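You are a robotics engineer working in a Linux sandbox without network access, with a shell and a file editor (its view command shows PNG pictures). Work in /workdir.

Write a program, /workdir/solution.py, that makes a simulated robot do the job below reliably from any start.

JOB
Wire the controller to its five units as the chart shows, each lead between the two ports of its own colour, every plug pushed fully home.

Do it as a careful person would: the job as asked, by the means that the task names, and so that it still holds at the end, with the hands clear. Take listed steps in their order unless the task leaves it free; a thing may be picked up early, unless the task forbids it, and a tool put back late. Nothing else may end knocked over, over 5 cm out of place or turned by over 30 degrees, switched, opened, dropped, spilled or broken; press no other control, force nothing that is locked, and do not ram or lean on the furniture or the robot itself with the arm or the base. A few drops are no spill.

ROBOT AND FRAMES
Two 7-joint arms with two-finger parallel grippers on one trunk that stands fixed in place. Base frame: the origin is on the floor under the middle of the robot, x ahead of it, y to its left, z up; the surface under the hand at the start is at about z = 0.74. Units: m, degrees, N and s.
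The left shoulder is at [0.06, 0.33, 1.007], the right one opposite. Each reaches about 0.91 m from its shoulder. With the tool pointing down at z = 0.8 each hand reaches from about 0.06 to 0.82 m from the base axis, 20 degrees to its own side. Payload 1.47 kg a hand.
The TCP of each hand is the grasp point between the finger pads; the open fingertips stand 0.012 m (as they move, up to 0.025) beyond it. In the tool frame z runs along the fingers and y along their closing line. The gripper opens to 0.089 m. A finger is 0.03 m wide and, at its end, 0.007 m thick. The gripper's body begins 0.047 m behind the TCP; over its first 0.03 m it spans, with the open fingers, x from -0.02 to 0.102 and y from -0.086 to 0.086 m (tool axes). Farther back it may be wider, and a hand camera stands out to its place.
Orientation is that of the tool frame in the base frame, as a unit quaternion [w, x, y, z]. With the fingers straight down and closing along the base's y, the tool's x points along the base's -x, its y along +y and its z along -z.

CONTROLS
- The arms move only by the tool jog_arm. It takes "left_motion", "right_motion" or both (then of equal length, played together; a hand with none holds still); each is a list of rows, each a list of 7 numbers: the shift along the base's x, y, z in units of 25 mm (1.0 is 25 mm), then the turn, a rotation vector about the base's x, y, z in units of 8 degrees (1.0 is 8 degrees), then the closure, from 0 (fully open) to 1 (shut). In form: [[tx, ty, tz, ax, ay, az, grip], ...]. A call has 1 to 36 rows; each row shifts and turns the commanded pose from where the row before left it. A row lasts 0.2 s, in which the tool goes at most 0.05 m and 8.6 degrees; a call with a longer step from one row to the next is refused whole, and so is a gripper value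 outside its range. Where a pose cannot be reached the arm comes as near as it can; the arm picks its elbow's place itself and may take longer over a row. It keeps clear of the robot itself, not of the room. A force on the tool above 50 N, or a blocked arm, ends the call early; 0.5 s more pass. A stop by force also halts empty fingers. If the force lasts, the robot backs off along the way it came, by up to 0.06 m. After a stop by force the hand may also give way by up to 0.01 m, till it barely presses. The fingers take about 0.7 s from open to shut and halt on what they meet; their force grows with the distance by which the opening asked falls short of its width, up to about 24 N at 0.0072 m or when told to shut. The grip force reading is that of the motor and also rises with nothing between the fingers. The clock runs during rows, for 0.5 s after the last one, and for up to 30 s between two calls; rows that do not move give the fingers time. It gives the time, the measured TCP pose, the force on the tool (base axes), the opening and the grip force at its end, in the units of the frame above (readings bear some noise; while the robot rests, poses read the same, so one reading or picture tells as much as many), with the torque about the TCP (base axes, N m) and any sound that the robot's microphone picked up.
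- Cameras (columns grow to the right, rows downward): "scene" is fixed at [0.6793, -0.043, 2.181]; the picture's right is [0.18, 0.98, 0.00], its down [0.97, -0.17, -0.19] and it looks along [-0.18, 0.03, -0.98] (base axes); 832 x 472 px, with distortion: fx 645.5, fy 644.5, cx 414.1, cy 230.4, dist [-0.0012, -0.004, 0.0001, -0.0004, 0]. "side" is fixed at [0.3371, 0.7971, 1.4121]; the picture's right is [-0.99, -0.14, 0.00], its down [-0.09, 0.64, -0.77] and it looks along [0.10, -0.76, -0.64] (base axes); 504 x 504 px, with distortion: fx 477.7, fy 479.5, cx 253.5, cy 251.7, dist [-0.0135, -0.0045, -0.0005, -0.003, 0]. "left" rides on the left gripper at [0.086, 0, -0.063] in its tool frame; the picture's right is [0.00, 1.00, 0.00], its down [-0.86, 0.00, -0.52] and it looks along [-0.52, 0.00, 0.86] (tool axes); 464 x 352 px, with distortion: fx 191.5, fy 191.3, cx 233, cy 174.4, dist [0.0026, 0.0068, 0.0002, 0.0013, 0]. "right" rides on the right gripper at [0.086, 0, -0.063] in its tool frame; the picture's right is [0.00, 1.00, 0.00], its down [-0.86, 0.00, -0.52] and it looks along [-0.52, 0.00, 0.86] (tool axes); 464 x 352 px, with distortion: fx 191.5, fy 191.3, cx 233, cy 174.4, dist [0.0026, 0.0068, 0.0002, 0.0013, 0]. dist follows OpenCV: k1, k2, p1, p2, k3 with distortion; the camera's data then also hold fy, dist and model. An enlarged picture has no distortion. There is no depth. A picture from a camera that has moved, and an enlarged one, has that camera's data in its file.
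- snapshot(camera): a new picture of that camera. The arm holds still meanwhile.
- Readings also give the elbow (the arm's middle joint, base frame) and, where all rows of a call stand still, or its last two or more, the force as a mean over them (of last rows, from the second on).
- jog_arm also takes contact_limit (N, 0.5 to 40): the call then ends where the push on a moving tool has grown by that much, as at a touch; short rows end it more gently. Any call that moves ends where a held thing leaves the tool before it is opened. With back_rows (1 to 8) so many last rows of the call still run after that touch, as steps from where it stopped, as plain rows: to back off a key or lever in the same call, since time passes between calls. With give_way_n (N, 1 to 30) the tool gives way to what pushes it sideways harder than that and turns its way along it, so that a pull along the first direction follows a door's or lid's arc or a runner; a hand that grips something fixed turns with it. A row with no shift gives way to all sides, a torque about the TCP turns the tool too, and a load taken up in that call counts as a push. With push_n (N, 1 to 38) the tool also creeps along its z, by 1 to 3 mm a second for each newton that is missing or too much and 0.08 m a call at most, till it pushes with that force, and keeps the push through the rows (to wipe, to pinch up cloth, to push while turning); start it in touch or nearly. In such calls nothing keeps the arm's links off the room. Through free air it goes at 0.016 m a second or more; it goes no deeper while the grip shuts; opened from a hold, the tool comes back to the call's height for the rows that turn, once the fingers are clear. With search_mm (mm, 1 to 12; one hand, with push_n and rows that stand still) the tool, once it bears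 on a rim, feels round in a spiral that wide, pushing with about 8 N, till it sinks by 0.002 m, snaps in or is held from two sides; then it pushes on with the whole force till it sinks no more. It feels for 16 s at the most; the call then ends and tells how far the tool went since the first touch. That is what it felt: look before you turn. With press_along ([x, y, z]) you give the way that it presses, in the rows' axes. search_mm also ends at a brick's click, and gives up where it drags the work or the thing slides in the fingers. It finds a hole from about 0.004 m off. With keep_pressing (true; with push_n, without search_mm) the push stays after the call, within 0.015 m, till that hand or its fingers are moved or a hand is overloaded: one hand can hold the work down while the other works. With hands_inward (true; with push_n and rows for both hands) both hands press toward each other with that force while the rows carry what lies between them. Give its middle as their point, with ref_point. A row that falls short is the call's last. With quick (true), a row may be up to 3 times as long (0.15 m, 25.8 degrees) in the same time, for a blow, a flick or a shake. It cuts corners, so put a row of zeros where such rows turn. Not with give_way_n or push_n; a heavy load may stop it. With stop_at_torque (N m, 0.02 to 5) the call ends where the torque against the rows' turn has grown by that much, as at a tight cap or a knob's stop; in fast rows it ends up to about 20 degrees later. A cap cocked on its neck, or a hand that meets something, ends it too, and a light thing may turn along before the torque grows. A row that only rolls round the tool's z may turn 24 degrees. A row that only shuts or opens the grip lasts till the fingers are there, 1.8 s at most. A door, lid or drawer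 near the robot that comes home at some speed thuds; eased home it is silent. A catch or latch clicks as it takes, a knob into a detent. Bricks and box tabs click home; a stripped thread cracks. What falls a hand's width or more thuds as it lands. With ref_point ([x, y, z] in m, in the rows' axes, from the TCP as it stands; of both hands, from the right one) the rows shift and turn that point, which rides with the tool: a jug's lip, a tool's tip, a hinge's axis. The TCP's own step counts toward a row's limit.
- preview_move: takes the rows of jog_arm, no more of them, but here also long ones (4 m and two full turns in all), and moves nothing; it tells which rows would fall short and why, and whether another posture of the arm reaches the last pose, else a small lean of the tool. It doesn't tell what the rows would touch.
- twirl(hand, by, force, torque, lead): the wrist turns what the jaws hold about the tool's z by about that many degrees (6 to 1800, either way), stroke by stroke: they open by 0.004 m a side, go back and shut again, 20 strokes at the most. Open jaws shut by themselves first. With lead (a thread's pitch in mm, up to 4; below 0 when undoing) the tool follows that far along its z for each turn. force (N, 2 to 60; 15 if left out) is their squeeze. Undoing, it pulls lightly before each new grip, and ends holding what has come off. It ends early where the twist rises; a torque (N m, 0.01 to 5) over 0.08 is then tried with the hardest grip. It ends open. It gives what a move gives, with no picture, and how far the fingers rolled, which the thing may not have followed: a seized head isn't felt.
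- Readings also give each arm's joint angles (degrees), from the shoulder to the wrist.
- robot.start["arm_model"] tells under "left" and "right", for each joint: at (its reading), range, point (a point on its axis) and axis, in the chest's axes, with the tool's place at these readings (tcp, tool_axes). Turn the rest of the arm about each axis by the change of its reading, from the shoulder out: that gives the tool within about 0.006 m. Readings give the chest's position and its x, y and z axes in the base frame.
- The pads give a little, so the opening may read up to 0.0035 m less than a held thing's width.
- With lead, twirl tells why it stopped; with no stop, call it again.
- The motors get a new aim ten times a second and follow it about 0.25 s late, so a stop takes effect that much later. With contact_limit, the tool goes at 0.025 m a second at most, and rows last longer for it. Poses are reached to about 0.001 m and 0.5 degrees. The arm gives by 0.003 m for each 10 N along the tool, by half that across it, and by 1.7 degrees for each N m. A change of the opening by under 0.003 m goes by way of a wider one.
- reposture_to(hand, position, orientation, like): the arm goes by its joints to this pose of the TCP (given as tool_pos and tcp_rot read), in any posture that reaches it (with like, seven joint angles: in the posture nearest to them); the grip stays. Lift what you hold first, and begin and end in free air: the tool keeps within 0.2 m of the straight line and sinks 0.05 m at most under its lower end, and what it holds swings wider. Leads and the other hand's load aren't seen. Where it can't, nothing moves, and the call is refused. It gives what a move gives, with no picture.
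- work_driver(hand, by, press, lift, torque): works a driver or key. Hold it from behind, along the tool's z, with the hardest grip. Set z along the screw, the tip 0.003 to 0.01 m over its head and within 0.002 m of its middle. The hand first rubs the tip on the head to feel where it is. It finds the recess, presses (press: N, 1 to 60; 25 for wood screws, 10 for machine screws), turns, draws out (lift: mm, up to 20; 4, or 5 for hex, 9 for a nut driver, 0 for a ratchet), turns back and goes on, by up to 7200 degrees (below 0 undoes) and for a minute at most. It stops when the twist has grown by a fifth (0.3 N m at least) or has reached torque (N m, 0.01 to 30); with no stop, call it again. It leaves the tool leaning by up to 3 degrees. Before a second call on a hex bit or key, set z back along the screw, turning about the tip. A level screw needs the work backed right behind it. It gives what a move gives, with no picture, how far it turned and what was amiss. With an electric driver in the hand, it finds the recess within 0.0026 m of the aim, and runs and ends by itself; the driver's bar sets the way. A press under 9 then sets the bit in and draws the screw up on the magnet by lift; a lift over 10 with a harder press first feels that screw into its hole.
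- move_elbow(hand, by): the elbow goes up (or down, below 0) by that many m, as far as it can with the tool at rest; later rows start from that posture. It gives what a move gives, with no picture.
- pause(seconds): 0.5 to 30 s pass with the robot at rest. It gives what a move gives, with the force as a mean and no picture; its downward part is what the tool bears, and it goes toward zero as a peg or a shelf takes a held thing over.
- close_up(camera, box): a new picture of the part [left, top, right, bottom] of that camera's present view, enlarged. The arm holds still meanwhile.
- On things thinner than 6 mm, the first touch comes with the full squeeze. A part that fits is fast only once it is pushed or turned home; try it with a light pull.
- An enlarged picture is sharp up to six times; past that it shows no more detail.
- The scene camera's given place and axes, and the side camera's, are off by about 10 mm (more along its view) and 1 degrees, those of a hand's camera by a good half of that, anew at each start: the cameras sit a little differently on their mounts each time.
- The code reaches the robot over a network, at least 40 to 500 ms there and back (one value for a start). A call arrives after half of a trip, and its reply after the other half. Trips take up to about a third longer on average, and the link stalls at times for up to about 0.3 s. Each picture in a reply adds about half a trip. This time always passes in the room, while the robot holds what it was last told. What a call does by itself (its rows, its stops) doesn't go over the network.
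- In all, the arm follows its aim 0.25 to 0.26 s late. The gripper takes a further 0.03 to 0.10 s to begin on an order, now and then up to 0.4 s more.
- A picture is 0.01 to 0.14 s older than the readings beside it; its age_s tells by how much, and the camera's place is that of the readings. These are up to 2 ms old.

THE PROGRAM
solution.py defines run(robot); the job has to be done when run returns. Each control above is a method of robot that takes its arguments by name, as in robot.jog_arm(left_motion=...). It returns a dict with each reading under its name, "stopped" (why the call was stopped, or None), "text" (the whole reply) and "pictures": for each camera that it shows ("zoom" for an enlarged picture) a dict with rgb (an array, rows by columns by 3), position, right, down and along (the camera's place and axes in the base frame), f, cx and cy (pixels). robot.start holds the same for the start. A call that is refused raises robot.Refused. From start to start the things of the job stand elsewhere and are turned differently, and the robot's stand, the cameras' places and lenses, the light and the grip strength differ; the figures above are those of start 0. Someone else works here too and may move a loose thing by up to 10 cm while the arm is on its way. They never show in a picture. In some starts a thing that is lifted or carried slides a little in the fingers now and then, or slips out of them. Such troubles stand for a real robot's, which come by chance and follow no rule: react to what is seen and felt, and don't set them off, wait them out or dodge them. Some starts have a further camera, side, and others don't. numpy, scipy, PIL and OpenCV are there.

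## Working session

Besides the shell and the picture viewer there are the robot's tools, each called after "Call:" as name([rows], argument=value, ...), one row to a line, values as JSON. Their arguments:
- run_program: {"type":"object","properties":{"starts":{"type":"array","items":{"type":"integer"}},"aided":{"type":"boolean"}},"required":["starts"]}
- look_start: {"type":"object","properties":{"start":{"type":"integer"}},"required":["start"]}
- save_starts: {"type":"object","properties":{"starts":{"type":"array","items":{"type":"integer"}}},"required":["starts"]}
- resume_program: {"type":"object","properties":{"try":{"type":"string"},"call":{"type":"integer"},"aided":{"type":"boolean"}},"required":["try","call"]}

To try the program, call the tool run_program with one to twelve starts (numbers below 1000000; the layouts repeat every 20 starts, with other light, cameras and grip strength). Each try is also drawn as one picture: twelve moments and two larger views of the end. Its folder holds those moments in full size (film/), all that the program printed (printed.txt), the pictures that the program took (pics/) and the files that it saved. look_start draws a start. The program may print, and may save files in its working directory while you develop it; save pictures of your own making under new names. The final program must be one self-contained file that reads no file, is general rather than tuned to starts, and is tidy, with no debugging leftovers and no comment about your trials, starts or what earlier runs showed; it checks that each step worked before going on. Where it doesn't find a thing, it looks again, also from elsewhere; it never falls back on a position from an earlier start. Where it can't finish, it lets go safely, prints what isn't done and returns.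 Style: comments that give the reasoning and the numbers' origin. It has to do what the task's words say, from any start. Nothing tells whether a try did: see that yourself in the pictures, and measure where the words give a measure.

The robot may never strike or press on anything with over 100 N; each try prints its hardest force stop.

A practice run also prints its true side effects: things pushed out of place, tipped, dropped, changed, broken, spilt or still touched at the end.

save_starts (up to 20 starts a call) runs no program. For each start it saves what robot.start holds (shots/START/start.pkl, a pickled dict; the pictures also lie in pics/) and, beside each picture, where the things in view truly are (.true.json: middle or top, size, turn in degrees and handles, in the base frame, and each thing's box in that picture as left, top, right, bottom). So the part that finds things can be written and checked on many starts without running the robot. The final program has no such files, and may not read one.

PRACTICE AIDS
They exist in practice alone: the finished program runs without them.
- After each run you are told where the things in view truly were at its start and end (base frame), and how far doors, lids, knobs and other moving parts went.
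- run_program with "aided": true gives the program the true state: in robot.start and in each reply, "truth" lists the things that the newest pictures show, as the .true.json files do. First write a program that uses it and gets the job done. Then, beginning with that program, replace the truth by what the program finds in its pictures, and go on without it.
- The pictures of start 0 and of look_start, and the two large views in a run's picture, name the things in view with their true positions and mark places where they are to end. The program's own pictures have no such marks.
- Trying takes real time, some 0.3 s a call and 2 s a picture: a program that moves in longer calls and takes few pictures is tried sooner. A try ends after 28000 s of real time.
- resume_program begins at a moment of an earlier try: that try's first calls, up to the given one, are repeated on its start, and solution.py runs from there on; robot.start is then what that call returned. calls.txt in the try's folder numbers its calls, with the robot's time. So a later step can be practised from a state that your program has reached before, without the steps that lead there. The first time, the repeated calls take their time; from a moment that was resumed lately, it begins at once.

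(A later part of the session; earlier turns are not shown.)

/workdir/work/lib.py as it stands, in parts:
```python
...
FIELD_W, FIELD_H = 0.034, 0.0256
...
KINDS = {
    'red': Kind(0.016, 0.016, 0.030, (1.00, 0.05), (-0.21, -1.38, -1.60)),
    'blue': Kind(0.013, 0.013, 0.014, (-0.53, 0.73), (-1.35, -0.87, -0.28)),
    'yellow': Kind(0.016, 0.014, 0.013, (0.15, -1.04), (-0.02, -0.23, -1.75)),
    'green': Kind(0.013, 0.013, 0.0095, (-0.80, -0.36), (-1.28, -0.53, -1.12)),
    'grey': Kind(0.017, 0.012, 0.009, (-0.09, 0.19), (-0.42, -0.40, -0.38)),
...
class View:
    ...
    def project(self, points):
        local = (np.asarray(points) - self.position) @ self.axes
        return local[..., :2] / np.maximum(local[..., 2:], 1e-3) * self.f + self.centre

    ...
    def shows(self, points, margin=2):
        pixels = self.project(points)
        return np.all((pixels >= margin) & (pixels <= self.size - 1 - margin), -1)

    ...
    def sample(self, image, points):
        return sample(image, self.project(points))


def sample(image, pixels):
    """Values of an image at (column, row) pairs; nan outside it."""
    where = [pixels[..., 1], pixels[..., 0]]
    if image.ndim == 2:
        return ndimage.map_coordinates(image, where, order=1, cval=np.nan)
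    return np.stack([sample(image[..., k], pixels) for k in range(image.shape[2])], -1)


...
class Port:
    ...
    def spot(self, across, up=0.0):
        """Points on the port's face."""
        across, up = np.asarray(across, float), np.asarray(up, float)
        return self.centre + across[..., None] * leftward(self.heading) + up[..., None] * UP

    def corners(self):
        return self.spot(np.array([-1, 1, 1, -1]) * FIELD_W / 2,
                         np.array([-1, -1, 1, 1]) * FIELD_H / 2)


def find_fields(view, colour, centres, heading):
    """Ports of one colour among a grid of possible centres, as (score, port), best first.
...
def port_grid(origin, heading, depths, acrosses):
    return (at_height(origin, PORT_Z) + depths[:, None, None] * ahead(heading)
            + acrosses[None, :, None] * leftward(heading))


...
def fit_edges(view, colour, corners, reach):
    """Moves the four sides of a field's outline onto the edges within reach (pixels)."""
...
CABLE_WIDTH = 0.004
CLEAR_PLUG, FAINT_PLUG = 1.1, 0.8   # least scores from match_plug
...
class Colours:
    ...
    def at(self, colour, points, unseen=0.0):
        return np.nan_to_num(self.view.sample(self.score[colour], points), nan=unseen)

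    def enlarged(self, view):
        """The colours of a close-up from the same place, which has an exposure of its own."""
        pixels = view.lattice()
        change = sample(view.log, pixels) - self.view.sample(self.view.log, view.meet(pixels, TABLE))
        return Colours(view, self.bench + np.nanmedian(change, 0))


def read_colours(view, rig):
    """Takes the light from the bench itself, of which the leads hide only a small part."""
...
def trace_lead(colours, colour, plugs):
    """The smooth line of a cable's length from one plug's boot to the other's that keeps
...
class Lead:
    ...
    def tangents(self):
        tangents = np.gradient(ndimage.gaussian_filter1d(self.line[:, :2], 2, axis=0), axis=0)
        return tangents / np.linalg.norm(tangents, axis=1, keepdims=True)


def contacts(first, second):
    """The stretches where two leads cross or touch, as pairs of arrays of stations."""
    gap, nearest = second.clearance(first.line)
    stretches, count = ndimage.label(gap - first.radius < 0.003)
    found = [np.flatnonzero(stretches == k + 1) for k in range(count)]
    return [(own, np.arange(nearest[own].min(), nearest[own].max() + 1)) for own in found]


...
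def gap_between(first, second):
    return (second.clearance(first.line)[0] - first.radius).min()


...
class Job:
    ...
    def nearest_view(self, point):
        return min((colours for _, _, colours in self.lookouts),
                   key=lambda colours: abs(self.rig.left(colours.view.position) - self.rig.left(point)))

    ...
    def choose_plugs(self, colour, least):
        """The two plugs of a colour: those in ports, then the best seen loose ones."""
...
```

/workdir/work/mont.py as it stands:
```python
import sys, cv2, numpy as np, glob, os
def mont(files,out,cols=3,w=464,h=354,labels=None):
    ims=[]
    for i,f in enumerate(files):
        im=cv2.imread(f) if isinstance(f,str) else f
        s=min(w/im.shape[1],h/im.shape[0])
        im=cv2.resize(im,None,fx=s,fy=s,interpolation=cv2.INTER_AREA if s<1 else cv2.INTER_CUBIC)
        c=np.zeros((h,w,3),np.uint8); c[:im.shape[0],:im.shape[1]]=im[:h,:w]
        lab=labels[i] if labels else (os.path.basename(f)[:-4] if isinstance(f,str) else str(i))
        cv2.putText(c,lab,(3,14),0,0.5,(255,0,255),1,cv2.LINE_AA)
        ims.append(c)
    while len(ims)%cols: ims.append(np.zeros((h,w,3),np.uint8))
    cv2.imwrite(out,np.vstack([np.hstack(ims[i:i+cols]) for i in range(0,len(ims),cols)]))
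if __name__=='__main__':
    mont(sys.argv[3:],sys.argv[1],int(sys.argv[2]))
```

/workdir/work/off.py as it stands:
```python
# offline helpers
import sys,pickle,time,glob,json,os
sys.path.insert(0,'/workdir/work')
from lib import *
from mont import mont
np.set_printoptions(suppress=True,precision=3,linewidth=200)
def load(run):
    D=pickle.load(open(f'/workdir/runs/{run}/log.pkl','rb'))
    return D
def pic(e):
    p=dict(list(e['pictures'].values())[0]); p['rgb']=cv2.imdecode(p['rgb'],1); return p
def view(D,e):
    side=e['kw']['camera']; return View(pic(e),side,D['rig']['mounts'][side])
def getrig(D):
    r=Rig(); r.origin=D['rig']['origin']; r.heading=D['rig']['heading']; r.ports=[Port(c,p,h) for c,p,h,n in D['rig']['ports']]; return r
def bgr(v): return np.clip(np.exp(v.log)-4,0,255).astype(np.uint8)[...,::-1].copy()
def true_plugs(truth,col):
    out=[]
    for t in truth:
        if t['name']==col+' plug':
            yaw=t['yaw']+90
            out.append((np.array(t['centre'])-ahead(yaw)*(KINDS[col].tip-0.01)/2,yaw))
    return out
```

View /workdir/work/m.png

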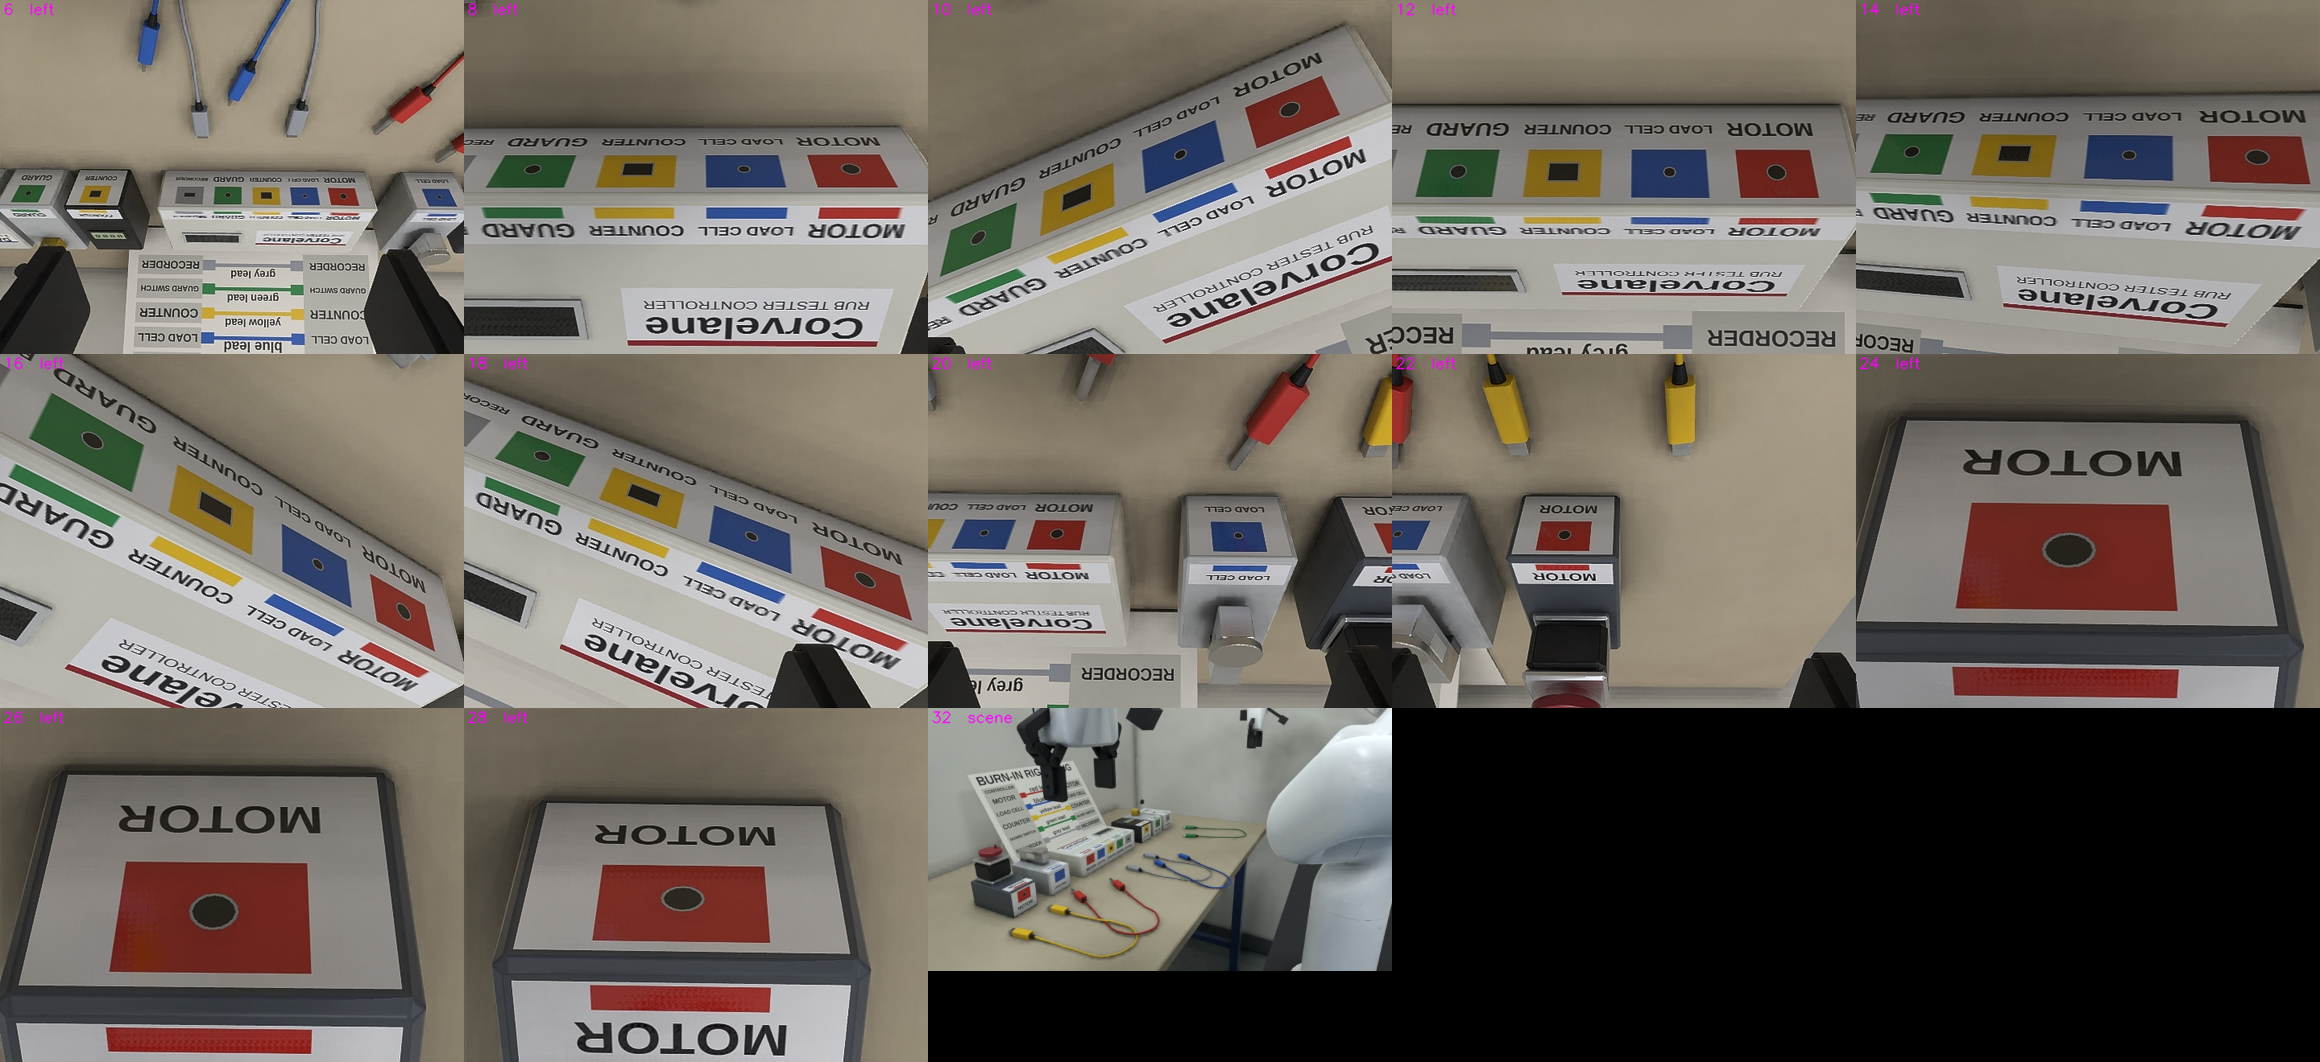

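```bash
cd /workdir; tail -42 runs/014_start33/dev.txt | cut -c1-200; cat > work/t_24.py <<'E'
import sys; sys.path.insert(0,'/workdir/work')
from off import *
D=load('014_start24'); rig=getrig(D)
port=[p for p in rig.ports if p.colour=='red'][-1]; print(port.centre)
for i in (23,25,27):
    e=D['log'][i]; v=view(D,e)
    near=np.arange(-0.022,0.0221,0.001)
    print([(round(s,2),p.centre) for s,p in find_fields(v,'red',port_grid(port.centre,port.heading,near,near),port.heading)])
    for a,b in itertools.product((-0.011,0,0.011),(-0.0098,0.0098)):
        print(a,b,np.exp(v.sample(v.log,port.spot(a,b)[None]))-4, np.exp(v.sample(v.log,port.spot(a,b*1.6)[None]))-4)
E
python3 work/t_24.py
```

```text
[662 t=1329.9] HOLD green [-1.3 -0.4 24.2] [-0.6 -0.7] 0.0131 [0.46 0.47]
[666 t=1337.6] HOLD green [-1.4 -0.8 24.1] [-0.5 -0.5] 0.0126 [0.56 0.56]
[671 t=1346.7] PUSHED green True [ 0.3 -0.2 -0.1] [-3.9 -0.7  0.6] ['snap', None]
[674 t=1349.5] GAP green -0.2 0.54
[679 t=1356.0] SEEN green(-0.300,0.019,0P)(-0.220,0.139,30)
[679 t=1356.0] STEP green ('right', '(-0.220,0.139,30)', '(-0.048,0.019,0P)')
[689 t=1374.0] HOLD green [-1.3 -0.5 24.1] [ 0.3 -0.6] 0.0129 [0.45 0.47]
[693 t=1382.0] HOLD green [-1.4 -0.4 24.1] [ 0.4 -0.7] 0.0131 [0.54 0.54]
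[697 t=1390.3] PUSHED green True [-0.6  0.3  0.2] [-1.7 -0.1  2.6] ['snap', None]
[700 t=1393.1] GAP green 0.07 0.52
[704 t=1399.8] GAP grey None 0.1
[706 t=1403.5] GAP green -0.52 0.53
[708 t=1406.3] GAP yellow 0.28 0.59
[710 t=1408.9] GAP grey 0.18 0.45
[712 t=1411.5] GAP green 0.11 0.54
[714 t=1413.7] GAP yellow 0.08 0.59
[717 t=1420.3] GAP blue 0.16 0.46
[719 t=1422.6] GAP red -0.12 0.42
[721 t=1426.1] GAP blue 0.22 0.48
[723 t=1428.5] GAP red 0.35 0.44
[728 t=1436.7] SEEN grey(-0.096,0.019,0P)(-0.160,0.076,-27)
[728 t=1436.7] COVERS {}
[728 t=1436.7] PLAN [('grey', 'wire')]
[728 t=1436.7] STEP grey ('right', '(-0.160,0.076,-27)', '(-0.385,0.019,0P)')
[737 t=1453.0] HOLD grey [-7.3 -0.4 24.7] [-0.1  0.1] 0.0171 [0.38 0.42]
[741 t=1460.8] HOLD grey [-7.3 -0.7 24.7] [-0.1  0.6] 0.0171 [0.42 0.47]
[747 t=1470.8] PUSHED grey True [-0.  -0.3  0.1] [-1.8  2.3 -0.4] ['snap', None]
[750 t=1474.5] GAP grey -0.52 0.43
[751 t=1474.5] GAP grey 0.14 0.42
[753 t=1479.0] GAP green -0.4 0.52
[755 t=1481.7] GAP yellow 0.61 0.57
[757 t=1484.9] GAP grey -0.47 0.46
[759 t=1487.2] GAP green 0.32 0.54
[761 t=1489.7] GAP yellow 0.5 0.6
[764 t=1497.5] GAP blue -0.15 0.45
[766 t=1499.8] GAP red -0.07 0.43
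[768 t=1503.3] GAP blue 0.02 0.46
[770 t=1506.0] GAP red -0.09 0.45
[771 t=1510.2] OUT something is pinched together with the blue plug
[771 t=1510.2] OUT something is pinched together with the blue plug
[771 t=1510.2] OUT the left hand was stopped: stopped in row 11 (left hand): the held thing left the tool; the commanded pose is now the measured one
[771 t=1510.2] OUT All five leads are plugged in.
[0.664 0.368 0.782]
[(np.float64(0.76), array([0.664, 0.364, 0.782]))]
-0.011 -0.0098 [[103.855  38.     29.854]] [[126.507 121.089 115.812]]
-0.011 0.0098 [[106.928  38.912  32.39 ]] [[132.314 128.855 125.314]]
0 -0.0098 [[107.266  38.58   30.464]] [[128.9   124.    118.962]]
0 0.0098 [[108.956  37.462  30.461]] [[135.    130.018 125.   ]]
0.011 -0.0098 [[108.534  39.894  31.387]] [[129.386 126.    121.321]]
0.011 0.0098 [[110.619  37.247  29.205]] [[136.155 131.155 126.033]]
[(np.float64(0.8), array([0.663, 0.364, 0.782]))]
-0.011 -0.0098 [[105.601  36.866  30.596]] [[127.    121.832 116.   ]]
-0.011 0.0098 [[111.023  39.023  17.544]] [[133.241 130.163 126.019]]
0 -0.0098 [[107.  39.  30.]] [[127.488 123.847 118.847]]
0 0.0098 [[107.009  36.779  28.899]] [[133.201 129.201 123.007]]
0.011 -0.0098 [[107.329  38.151  30.027]] [[129.69  126.    121.338]]
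0.011 0.0098 [[110.165  38.084  29.163]] [[136.    131.498 126.   ]]
[(np.float64(0.79), array([0.664, 0.368, 0.782]))]
-0.011 -0.0098 [[108.794  32.098  24.709]] [[134.445 129.628 124.636]]
-0.011 0.0098 [[119.677  44.622  34.675]] [[146.    143.967 140.967]]
0 -0.0098 [[112.285  35.276  26.811]] [[136.24 132.24 128.  ]]
0 0.0098 [[121.266  43.264  34.295]] [[149.165 144.165 139.548]]
0.011 -0.0098 [[112.911  36.001  27.91 ]] [[136.11  131.245 128.148]]
0.011 0.0098 [[123.026  44.772  35.571]] [[150.522 146.522 140.522]]
```

View /workdir/runs/014_start33/film.png

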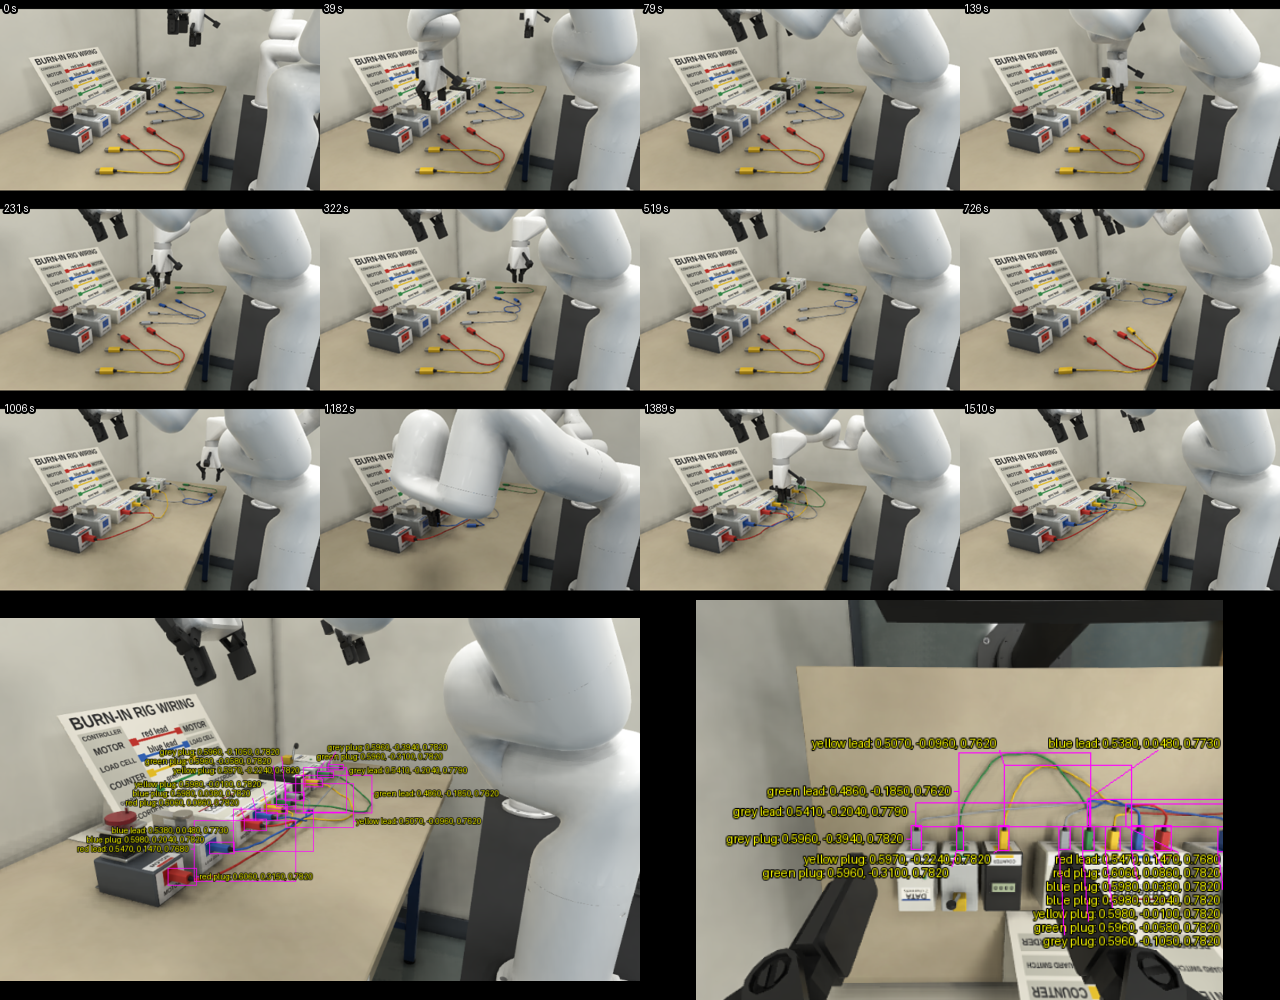

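```bash
cd /workdir; cat > work/t_24.py <<'E'
import sys; sys.path.insert(0,'/workdir/work')
from off import *
D=load('014_start24'); rig=getrig(D); print(D['rig']['mounts']); print([(p.colour,p.centre) for p in rig.ports])
port=[p for p in rig.ports if p.colour=='red'][-1]; print(port.centre)
ims=[]
for i in (23,25,27):
    e=D['log'][i]; v=view(D,e); im=bgr(v)
    near=np.arange(-0.022,0.0221,0.001)
    f=find_fields(v,'red',port_grid(port.centre,port.heading,near,near),port.heading)
    c=v.project(f[0][1].corners()); cv2.polylines(im,[np.int32(c)],True,(0,255,0))
    ppm=np.linalg.norm(c[1]-c[2])/FIELD_H/1000
    for reach in (2.5*ppm,2.5):
        c=fit_edges(v,'red',c,reach); print(i,reach,None if c is None else c.round(1).tolist())
        if c is None: break
        cv2.polylines(im,[np.int32(c)],True,(255,255,0))
    ims.append(im)
mont(ims,'/workdir/work/m.png',3)
E
python3 work/t_24.py
```

```text
{'left': array([ 0.004, -0.002,  0.01 , -0.001, -0.012, -0.008]), 'right': array([0., 0., 0., 0., 0., 0.])}
[('red', array([0.665, 0.136, 0.782])), ('blue', array([0.665, 0.089, 0.782])), ('yellow', array([0.665, 0.041, 0.782])), ('green', array([ 0.665, -0.007,  0.782])), ('blue', array([0.663, 0.254, 0.782])), ('red', array([0.664, 0.368, 0.782]))]
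[0.664 0.368 0.782]
23 10.272625997406536 None
25 10.636624955037053 None
27 7.381877000364989 None
```

View /workdir/work/m.png

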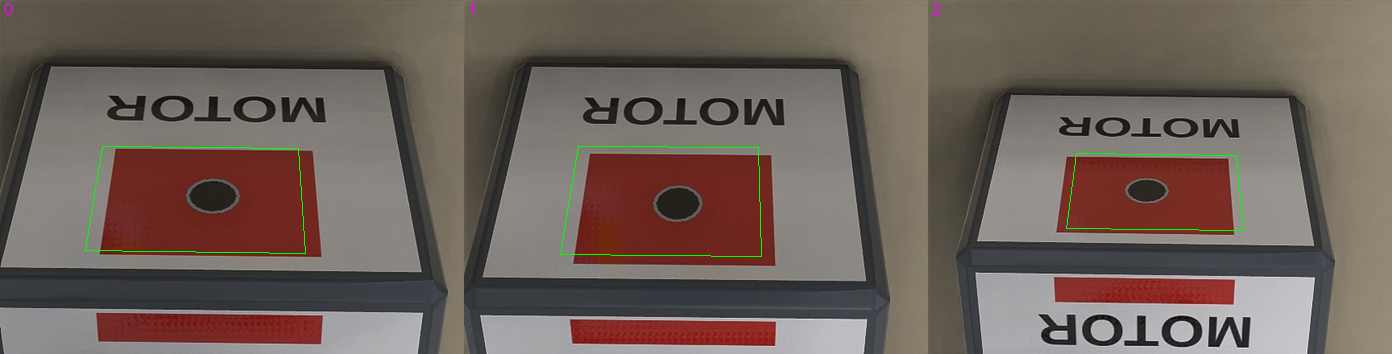

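```bash
cd /workdir; grep -B1 -h "TROUBLE in \(grip\|carry\|plug_in\|push\|examine\)" runs/014_start{21,28,32,33}/dev.txt | grep -v '^--' | cut -c1-200 | head -60; grep -H TROUBLE runs/014_start{28,32}/dev.txt | cut -c1-200
cat > work/t_pick.py <<'E'
import sys; sys.path.insert(0,'/workdir/work')
from off import *
ims=[];labs=[]
for a in sys.argv[2:]:
    run,ks=a.split(':'); D=load(run)
    for k in ks.split(','):
        e=D['log'][int(k)-1]
        while e['call'] not in('close_up','snapshot'): k=int(k)-1; e=D['log'][k-1]
        ims.append(pic(e)['rgb'][...,::-1].copy()); labs.append(f"{run[4:]} {k} {e['tag']}")
mont(ims,'/workdir/work/m.png',int(sys.argv[1]),labels=labs)
E
python3 work/t_pick.py 4 014_start21:369,371,387,389 014_start33:156,158,487,489,523,527,536,538
```

```text
[371 t=702.5] HOLD red [ 1.6  0.7 14.8] [-11.6  -5. ] 0.0197 [0.23 0.36]
[371 t=702.5] TROUBLE in grip something is pinched together with the red plug
[389 t=737.4] HOLD red [ 1.5  1.2 15.9] [-10.7   5.8] 0.0196 [0.19 0.33]
[389 t=737.4] TROUBLE in grip something is pinched together with the red plug
[405 t=768.0] HOLD red [ 2.3  0.9 14.7] [-10.5  -6. ] 0.0195 [0.24 0.36]
[405 t=768.0] TROUBLE in grip something is pinched together with the red plug
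[422 t=801.1] HOLD red [ 2.3  0.6 16. ] [-10.7   4.8] 0.0194 [0.2  0.34]
[422 t=801.1] TROUBLE in grip something is pinched together with the red plug
[437 t=830.8] HOLD red [ 1.6  1.2 15.7] [-10.5  -2.4] 0.0197 [0.23 0.35]
[437 t=830.8] TROUBLE in grip something is pinched together with the red plug
[455 t=865.8] HOLD red [ 2.1  0.8 16.4] [-10.6   6.3] 0.0194 [0.2  0.33]
[455 t=865.8] TROUBLE in grip something is pinched together with the red plug
[472 t=895.2] HOLD red [ 1.7  1.  15.6] [-10.9  -2.9] 0.0196 [0.23 0.36]
[472 t=895.2] TROUBLE in grip something is pinched together with the red plug
[488 t=926.7] HOLD red [ 1.6  0.9 15.8] [-10.    3.5] 0.0199 [0.2  0.34]
[488 t=926.7] TROUBLE in grip something is pinched together with the red plug
[503 t=955.8] HOLD red [ 1.2  0.7 15.1] [-8.6 -7.7] 0.0198 [0.24 0.36]
[503 t=955.8] TROUBLE in grip something is pinched together with the red plug
[780 t=1464.5] HOLD red [-3.  1. 22.] [ 0.5 -2. ] 0.0164 [0.46 0.52]
[781 t=1468.0] TROUBLE in carry the left hand was stopped: stopped in row 6 (left hand): the held thing left the tool; the commanded pose is now the measured one
[788 t=1476.0] STEP red ('left', '(0.069,0.062,24)', '(0.124,0.100,0)')
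[793 t=1491.2] TROUBLE in grip the hand could not get down to the red plug
[1170 t=2165.4] HOLD red [-2.1  0.6 21.9] [ 0.4 -2.1] 0.0167 [0.45 0.5 ]
[1171 t=2168.8] TROUBLE in carry the left hand was stopped: stopped in row 6 (left hand): the held thing left the tool; the commanded pose is now the measured one
[380 t=781.2] STEP grey ('right', '(0.022,0.254,42)', '(-0.170,0.100,-21)')
[386 t=799.9] TROUBLE in grip the hand could not get down to the grey plug
[324 t=561.7] HOLD green [-1.5 -0.2 23.6] [ 0.5 -0.3] 0.0132 [0.43 0.44]
[326 t=565.8] TROUBLE in carry the right hand was stopped: stopped in row 3 (right hand): the held thing left the tool; the commanded pose is now the measured one
[326 t=565.8] TROUBLE in plug_in the right hand was stopped: stopped in row 3 (right hand): the held thing left the tool; the commanded pose is now the measured one
[390 t=674.1] HOLD grey [-3.4  0.  22.5] [11.8 -0.2] 0.0168 [0.33 0.41]
[390 t=674.1] TROUBLE in plug_in the grey plug sits too badly in the fingers
[158 t=317.2] HOLD blue [-2.5 -0.6 22.6] [0.2 0.9] 0.0144 [0.46 0.5 ]
[158 t=317.2] TROUBLE in grip something is pinched together with the blue plug
[489 t=1014.7] HOLD blue [-1.4 -0.4 23.8] [0.2 1. ] 0.0143 [0.37 0.4 ]
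[489 t=1014.7] TROUBLE in grip something is pinched together with the blue plug
[525 t=1092.5] HOLD blue [-0.9 -0.3 18.4] [-5.  -9.9] 0.0149 [0.31 0.45]
[527 t=1098.4] TROUBLE in carry the left hand was stopped: stopped in row 11 (left hand): the held thing left the tool; the commanded pose is now the measured one
runs/014_start28/dev.txt:[386 t=799.9] TROUBLE in grip the hand could not get down to the grey plug
runs/014_start28/dev.txt:[386 t=799.9] TROUBLE in take the hand could not get down to the grey plug
runs/014_start32/dev.txt:[326 t=565.8] TROUBLE in carry the right hand was stopped: stopped in row 3 (right hand): the held thing left the tool; the commanded pose is now the measured one
runs/014_start32/dev.txt:[326 t=565.8] TROUBLE in plug_in the right hand was stopped: stopped in row 3 (right hand): the held thing left the tool; the commanded pose is now the measured one
runs/014_start32/dev.txt:[390 t=674.1] TROUBLE in plug_in the grey plug sits too badly in the fingers
```

View /workdir/work/m.png

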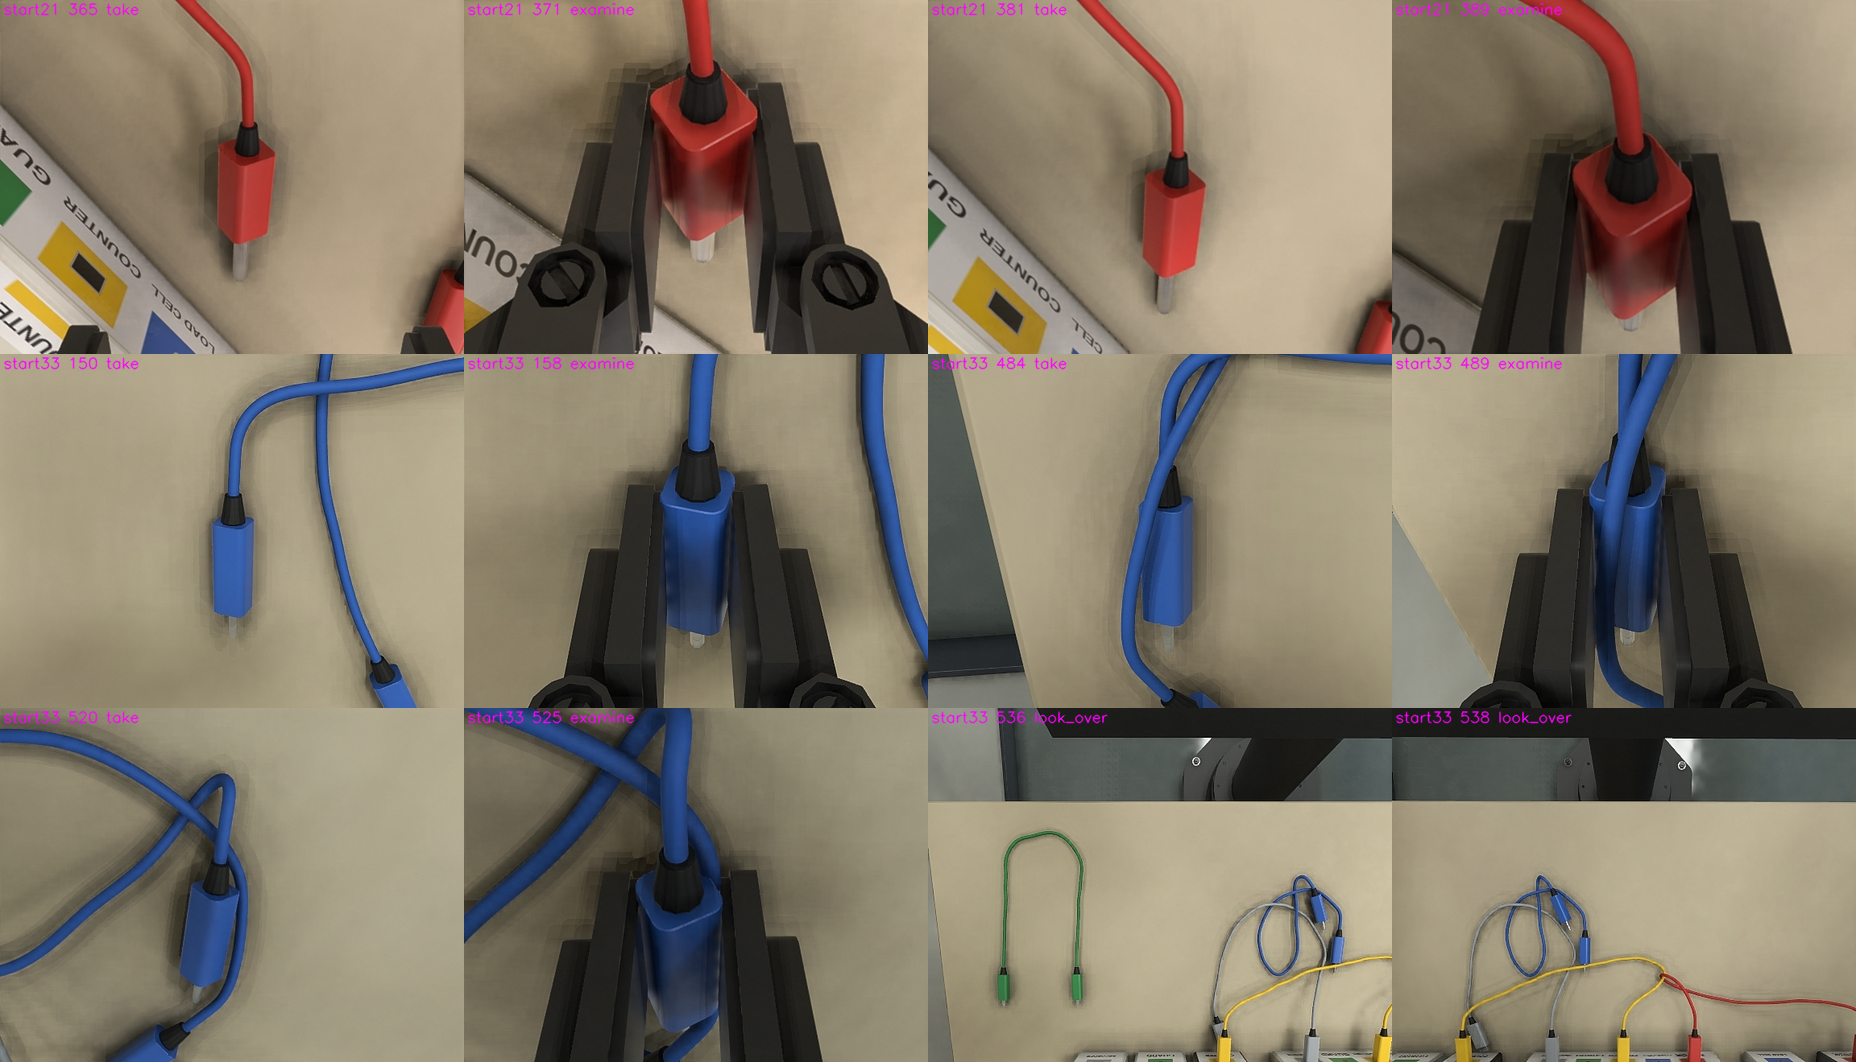

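```bash
cd /workdir
cat > work/replay.py <<'E'
import sys; sys.path.insert(0,'/workdir/work')
from off import *
import lib
S0=pickle.load(open('/workdir/shots/0/start.pkl','rb'))
class R: start=S0
def surveys(D):
    """[(three look_over entries, following find_covers entries)]"""
    out=[]; cur=None
    for i,e in enumerate(D['log']):
        if e['call']!='close_up': continue
        if e['tag']=='look_over':
            if cur is None or len(cur[1])==3: cur=[i,[],[]]; out.append(cur)
            cur[1].append(e)
        elif e['tag']=='find_covers': cur[2].append(e)
    return out
def job_at(D,sv,least=CLEAR_PLUG):
    job=Job(R); job.rig=rig=getrig(D)
    rec=[s for s in D['surveys'] if s[0]>sv[0]][0][1]
    for c,(line,plugs) in (rec or {}).items():
        for centre,h,p in plugs:
            if p: job.filled.add(min(rig.pair(c),key=lambda q:np.linalg.norm(q.centre-centre)))
    zooms=[view(D,e) for e in sv[2]]
    class Fake:
        def __init__(s,v): s.v=v
        def travel(s,*a): pass
        def look(s,points,margin=0):
            c=[z for z in zooms if np.linalg.norm(z.position-s.v.position)<0.03]
            if not c: job.used.append(s.v); return s.v
            z=min(c,key=lambda z:np.linalg.norm(z.project(np.mean(points,0))-z.size/2)/z.f)
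            if not z.shows(np.mean(points,0)): z=s.v
            job.used.append(z); return z
    job.used=[]
    job.lookouts=[(Fake(v),(0,0),read_colours(v,rig)) for v in (view(D,e) for e in sv[1])]
    leads={}
    for colour in KINDS:
        plugs=job.choose_plugs(colour,least)
        if len(plugs)==2: leads[colour]=trace_lead(job.nearest_view((plugs[0].centre+plugs[1].centre)/2),colour,plugs)
    return job,leads
E
cat > work/t_prof.py <<'E'
from replay import *
ims=[];labs=[]
for run in sys.argv[1:]:
    D=load(run); sv=surveys(D)[0]; job,leads=job_at(D,sv)
    for hand,pose,colours in job.lookouts[::-1]:
        traced=functools.cache(lambda lead: trace_lead(colours,lead.colour,lead.plugs))
        for pair in itertools.combinations(leads.values(),2):
            if gap_between(*pair)>0.02: continue
            seen=[traced(l) for l in pair]
            for st in contacts(*seen):
                points=seen[0].line[st[0]]
                if job.nearest_view(points.mean(0)) is not colours: continue
                z=hand.look(points); c=colours.enlarged(z); im=bgr(z)
                for k,(lead,stations) in enumerate(zip(seen,st)):
                    stations=np.arange(max(stations[0]-5,0),min(stations[-1]+6,len(lead.line)))
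                    normals=lead.tangents()[stations]@np.array([[0,1,0],[-1,0,0]]); offs=np.arange(-0.007,0.007,0.00025)
                    w=c.at(lead.colour,lead.line[stations,None]+offs[:,None]*normals[:,None],unseen=1).sum(1)*0.00025/CABLE_WIDTH
                    col=(255,0,255) if k else (255,255,255)
                    px=z.project(lead.line[stations]); cv2.polylines(im,[np.int32(px)],False,col)
                    cv2.polylines(im,[np.int32(np.c_[20+np.minimum(w,2)*50,px[:,1]])],False,col) if np.ptp(px[:,1])>np.ptp(px[:,0]) else cv2.polylines(im,[np.int32(np.c_[px[:,0],330-np.minimum(w,2)*50])],False,col)
                cv2.line(im,(20+22,0),(20+22,352),(0,0,0)); cv2.line(im,(0,308),(464,308),(0,0,0))
                ims.append(im); labs.append(f'{run[4:]} {pair[0].colour} {pair[1].colour}')
mont(ims,'/workdir/work/m.png',6,labels=labs); print(len(ims))
E
cd work; time python3 t_prof.py 014_start{21,23,25,26,27,28,29,30,31,32,33}
```

```text
23
real	1m21.405s
user	1m20.810s
sys	0m0.696s
```

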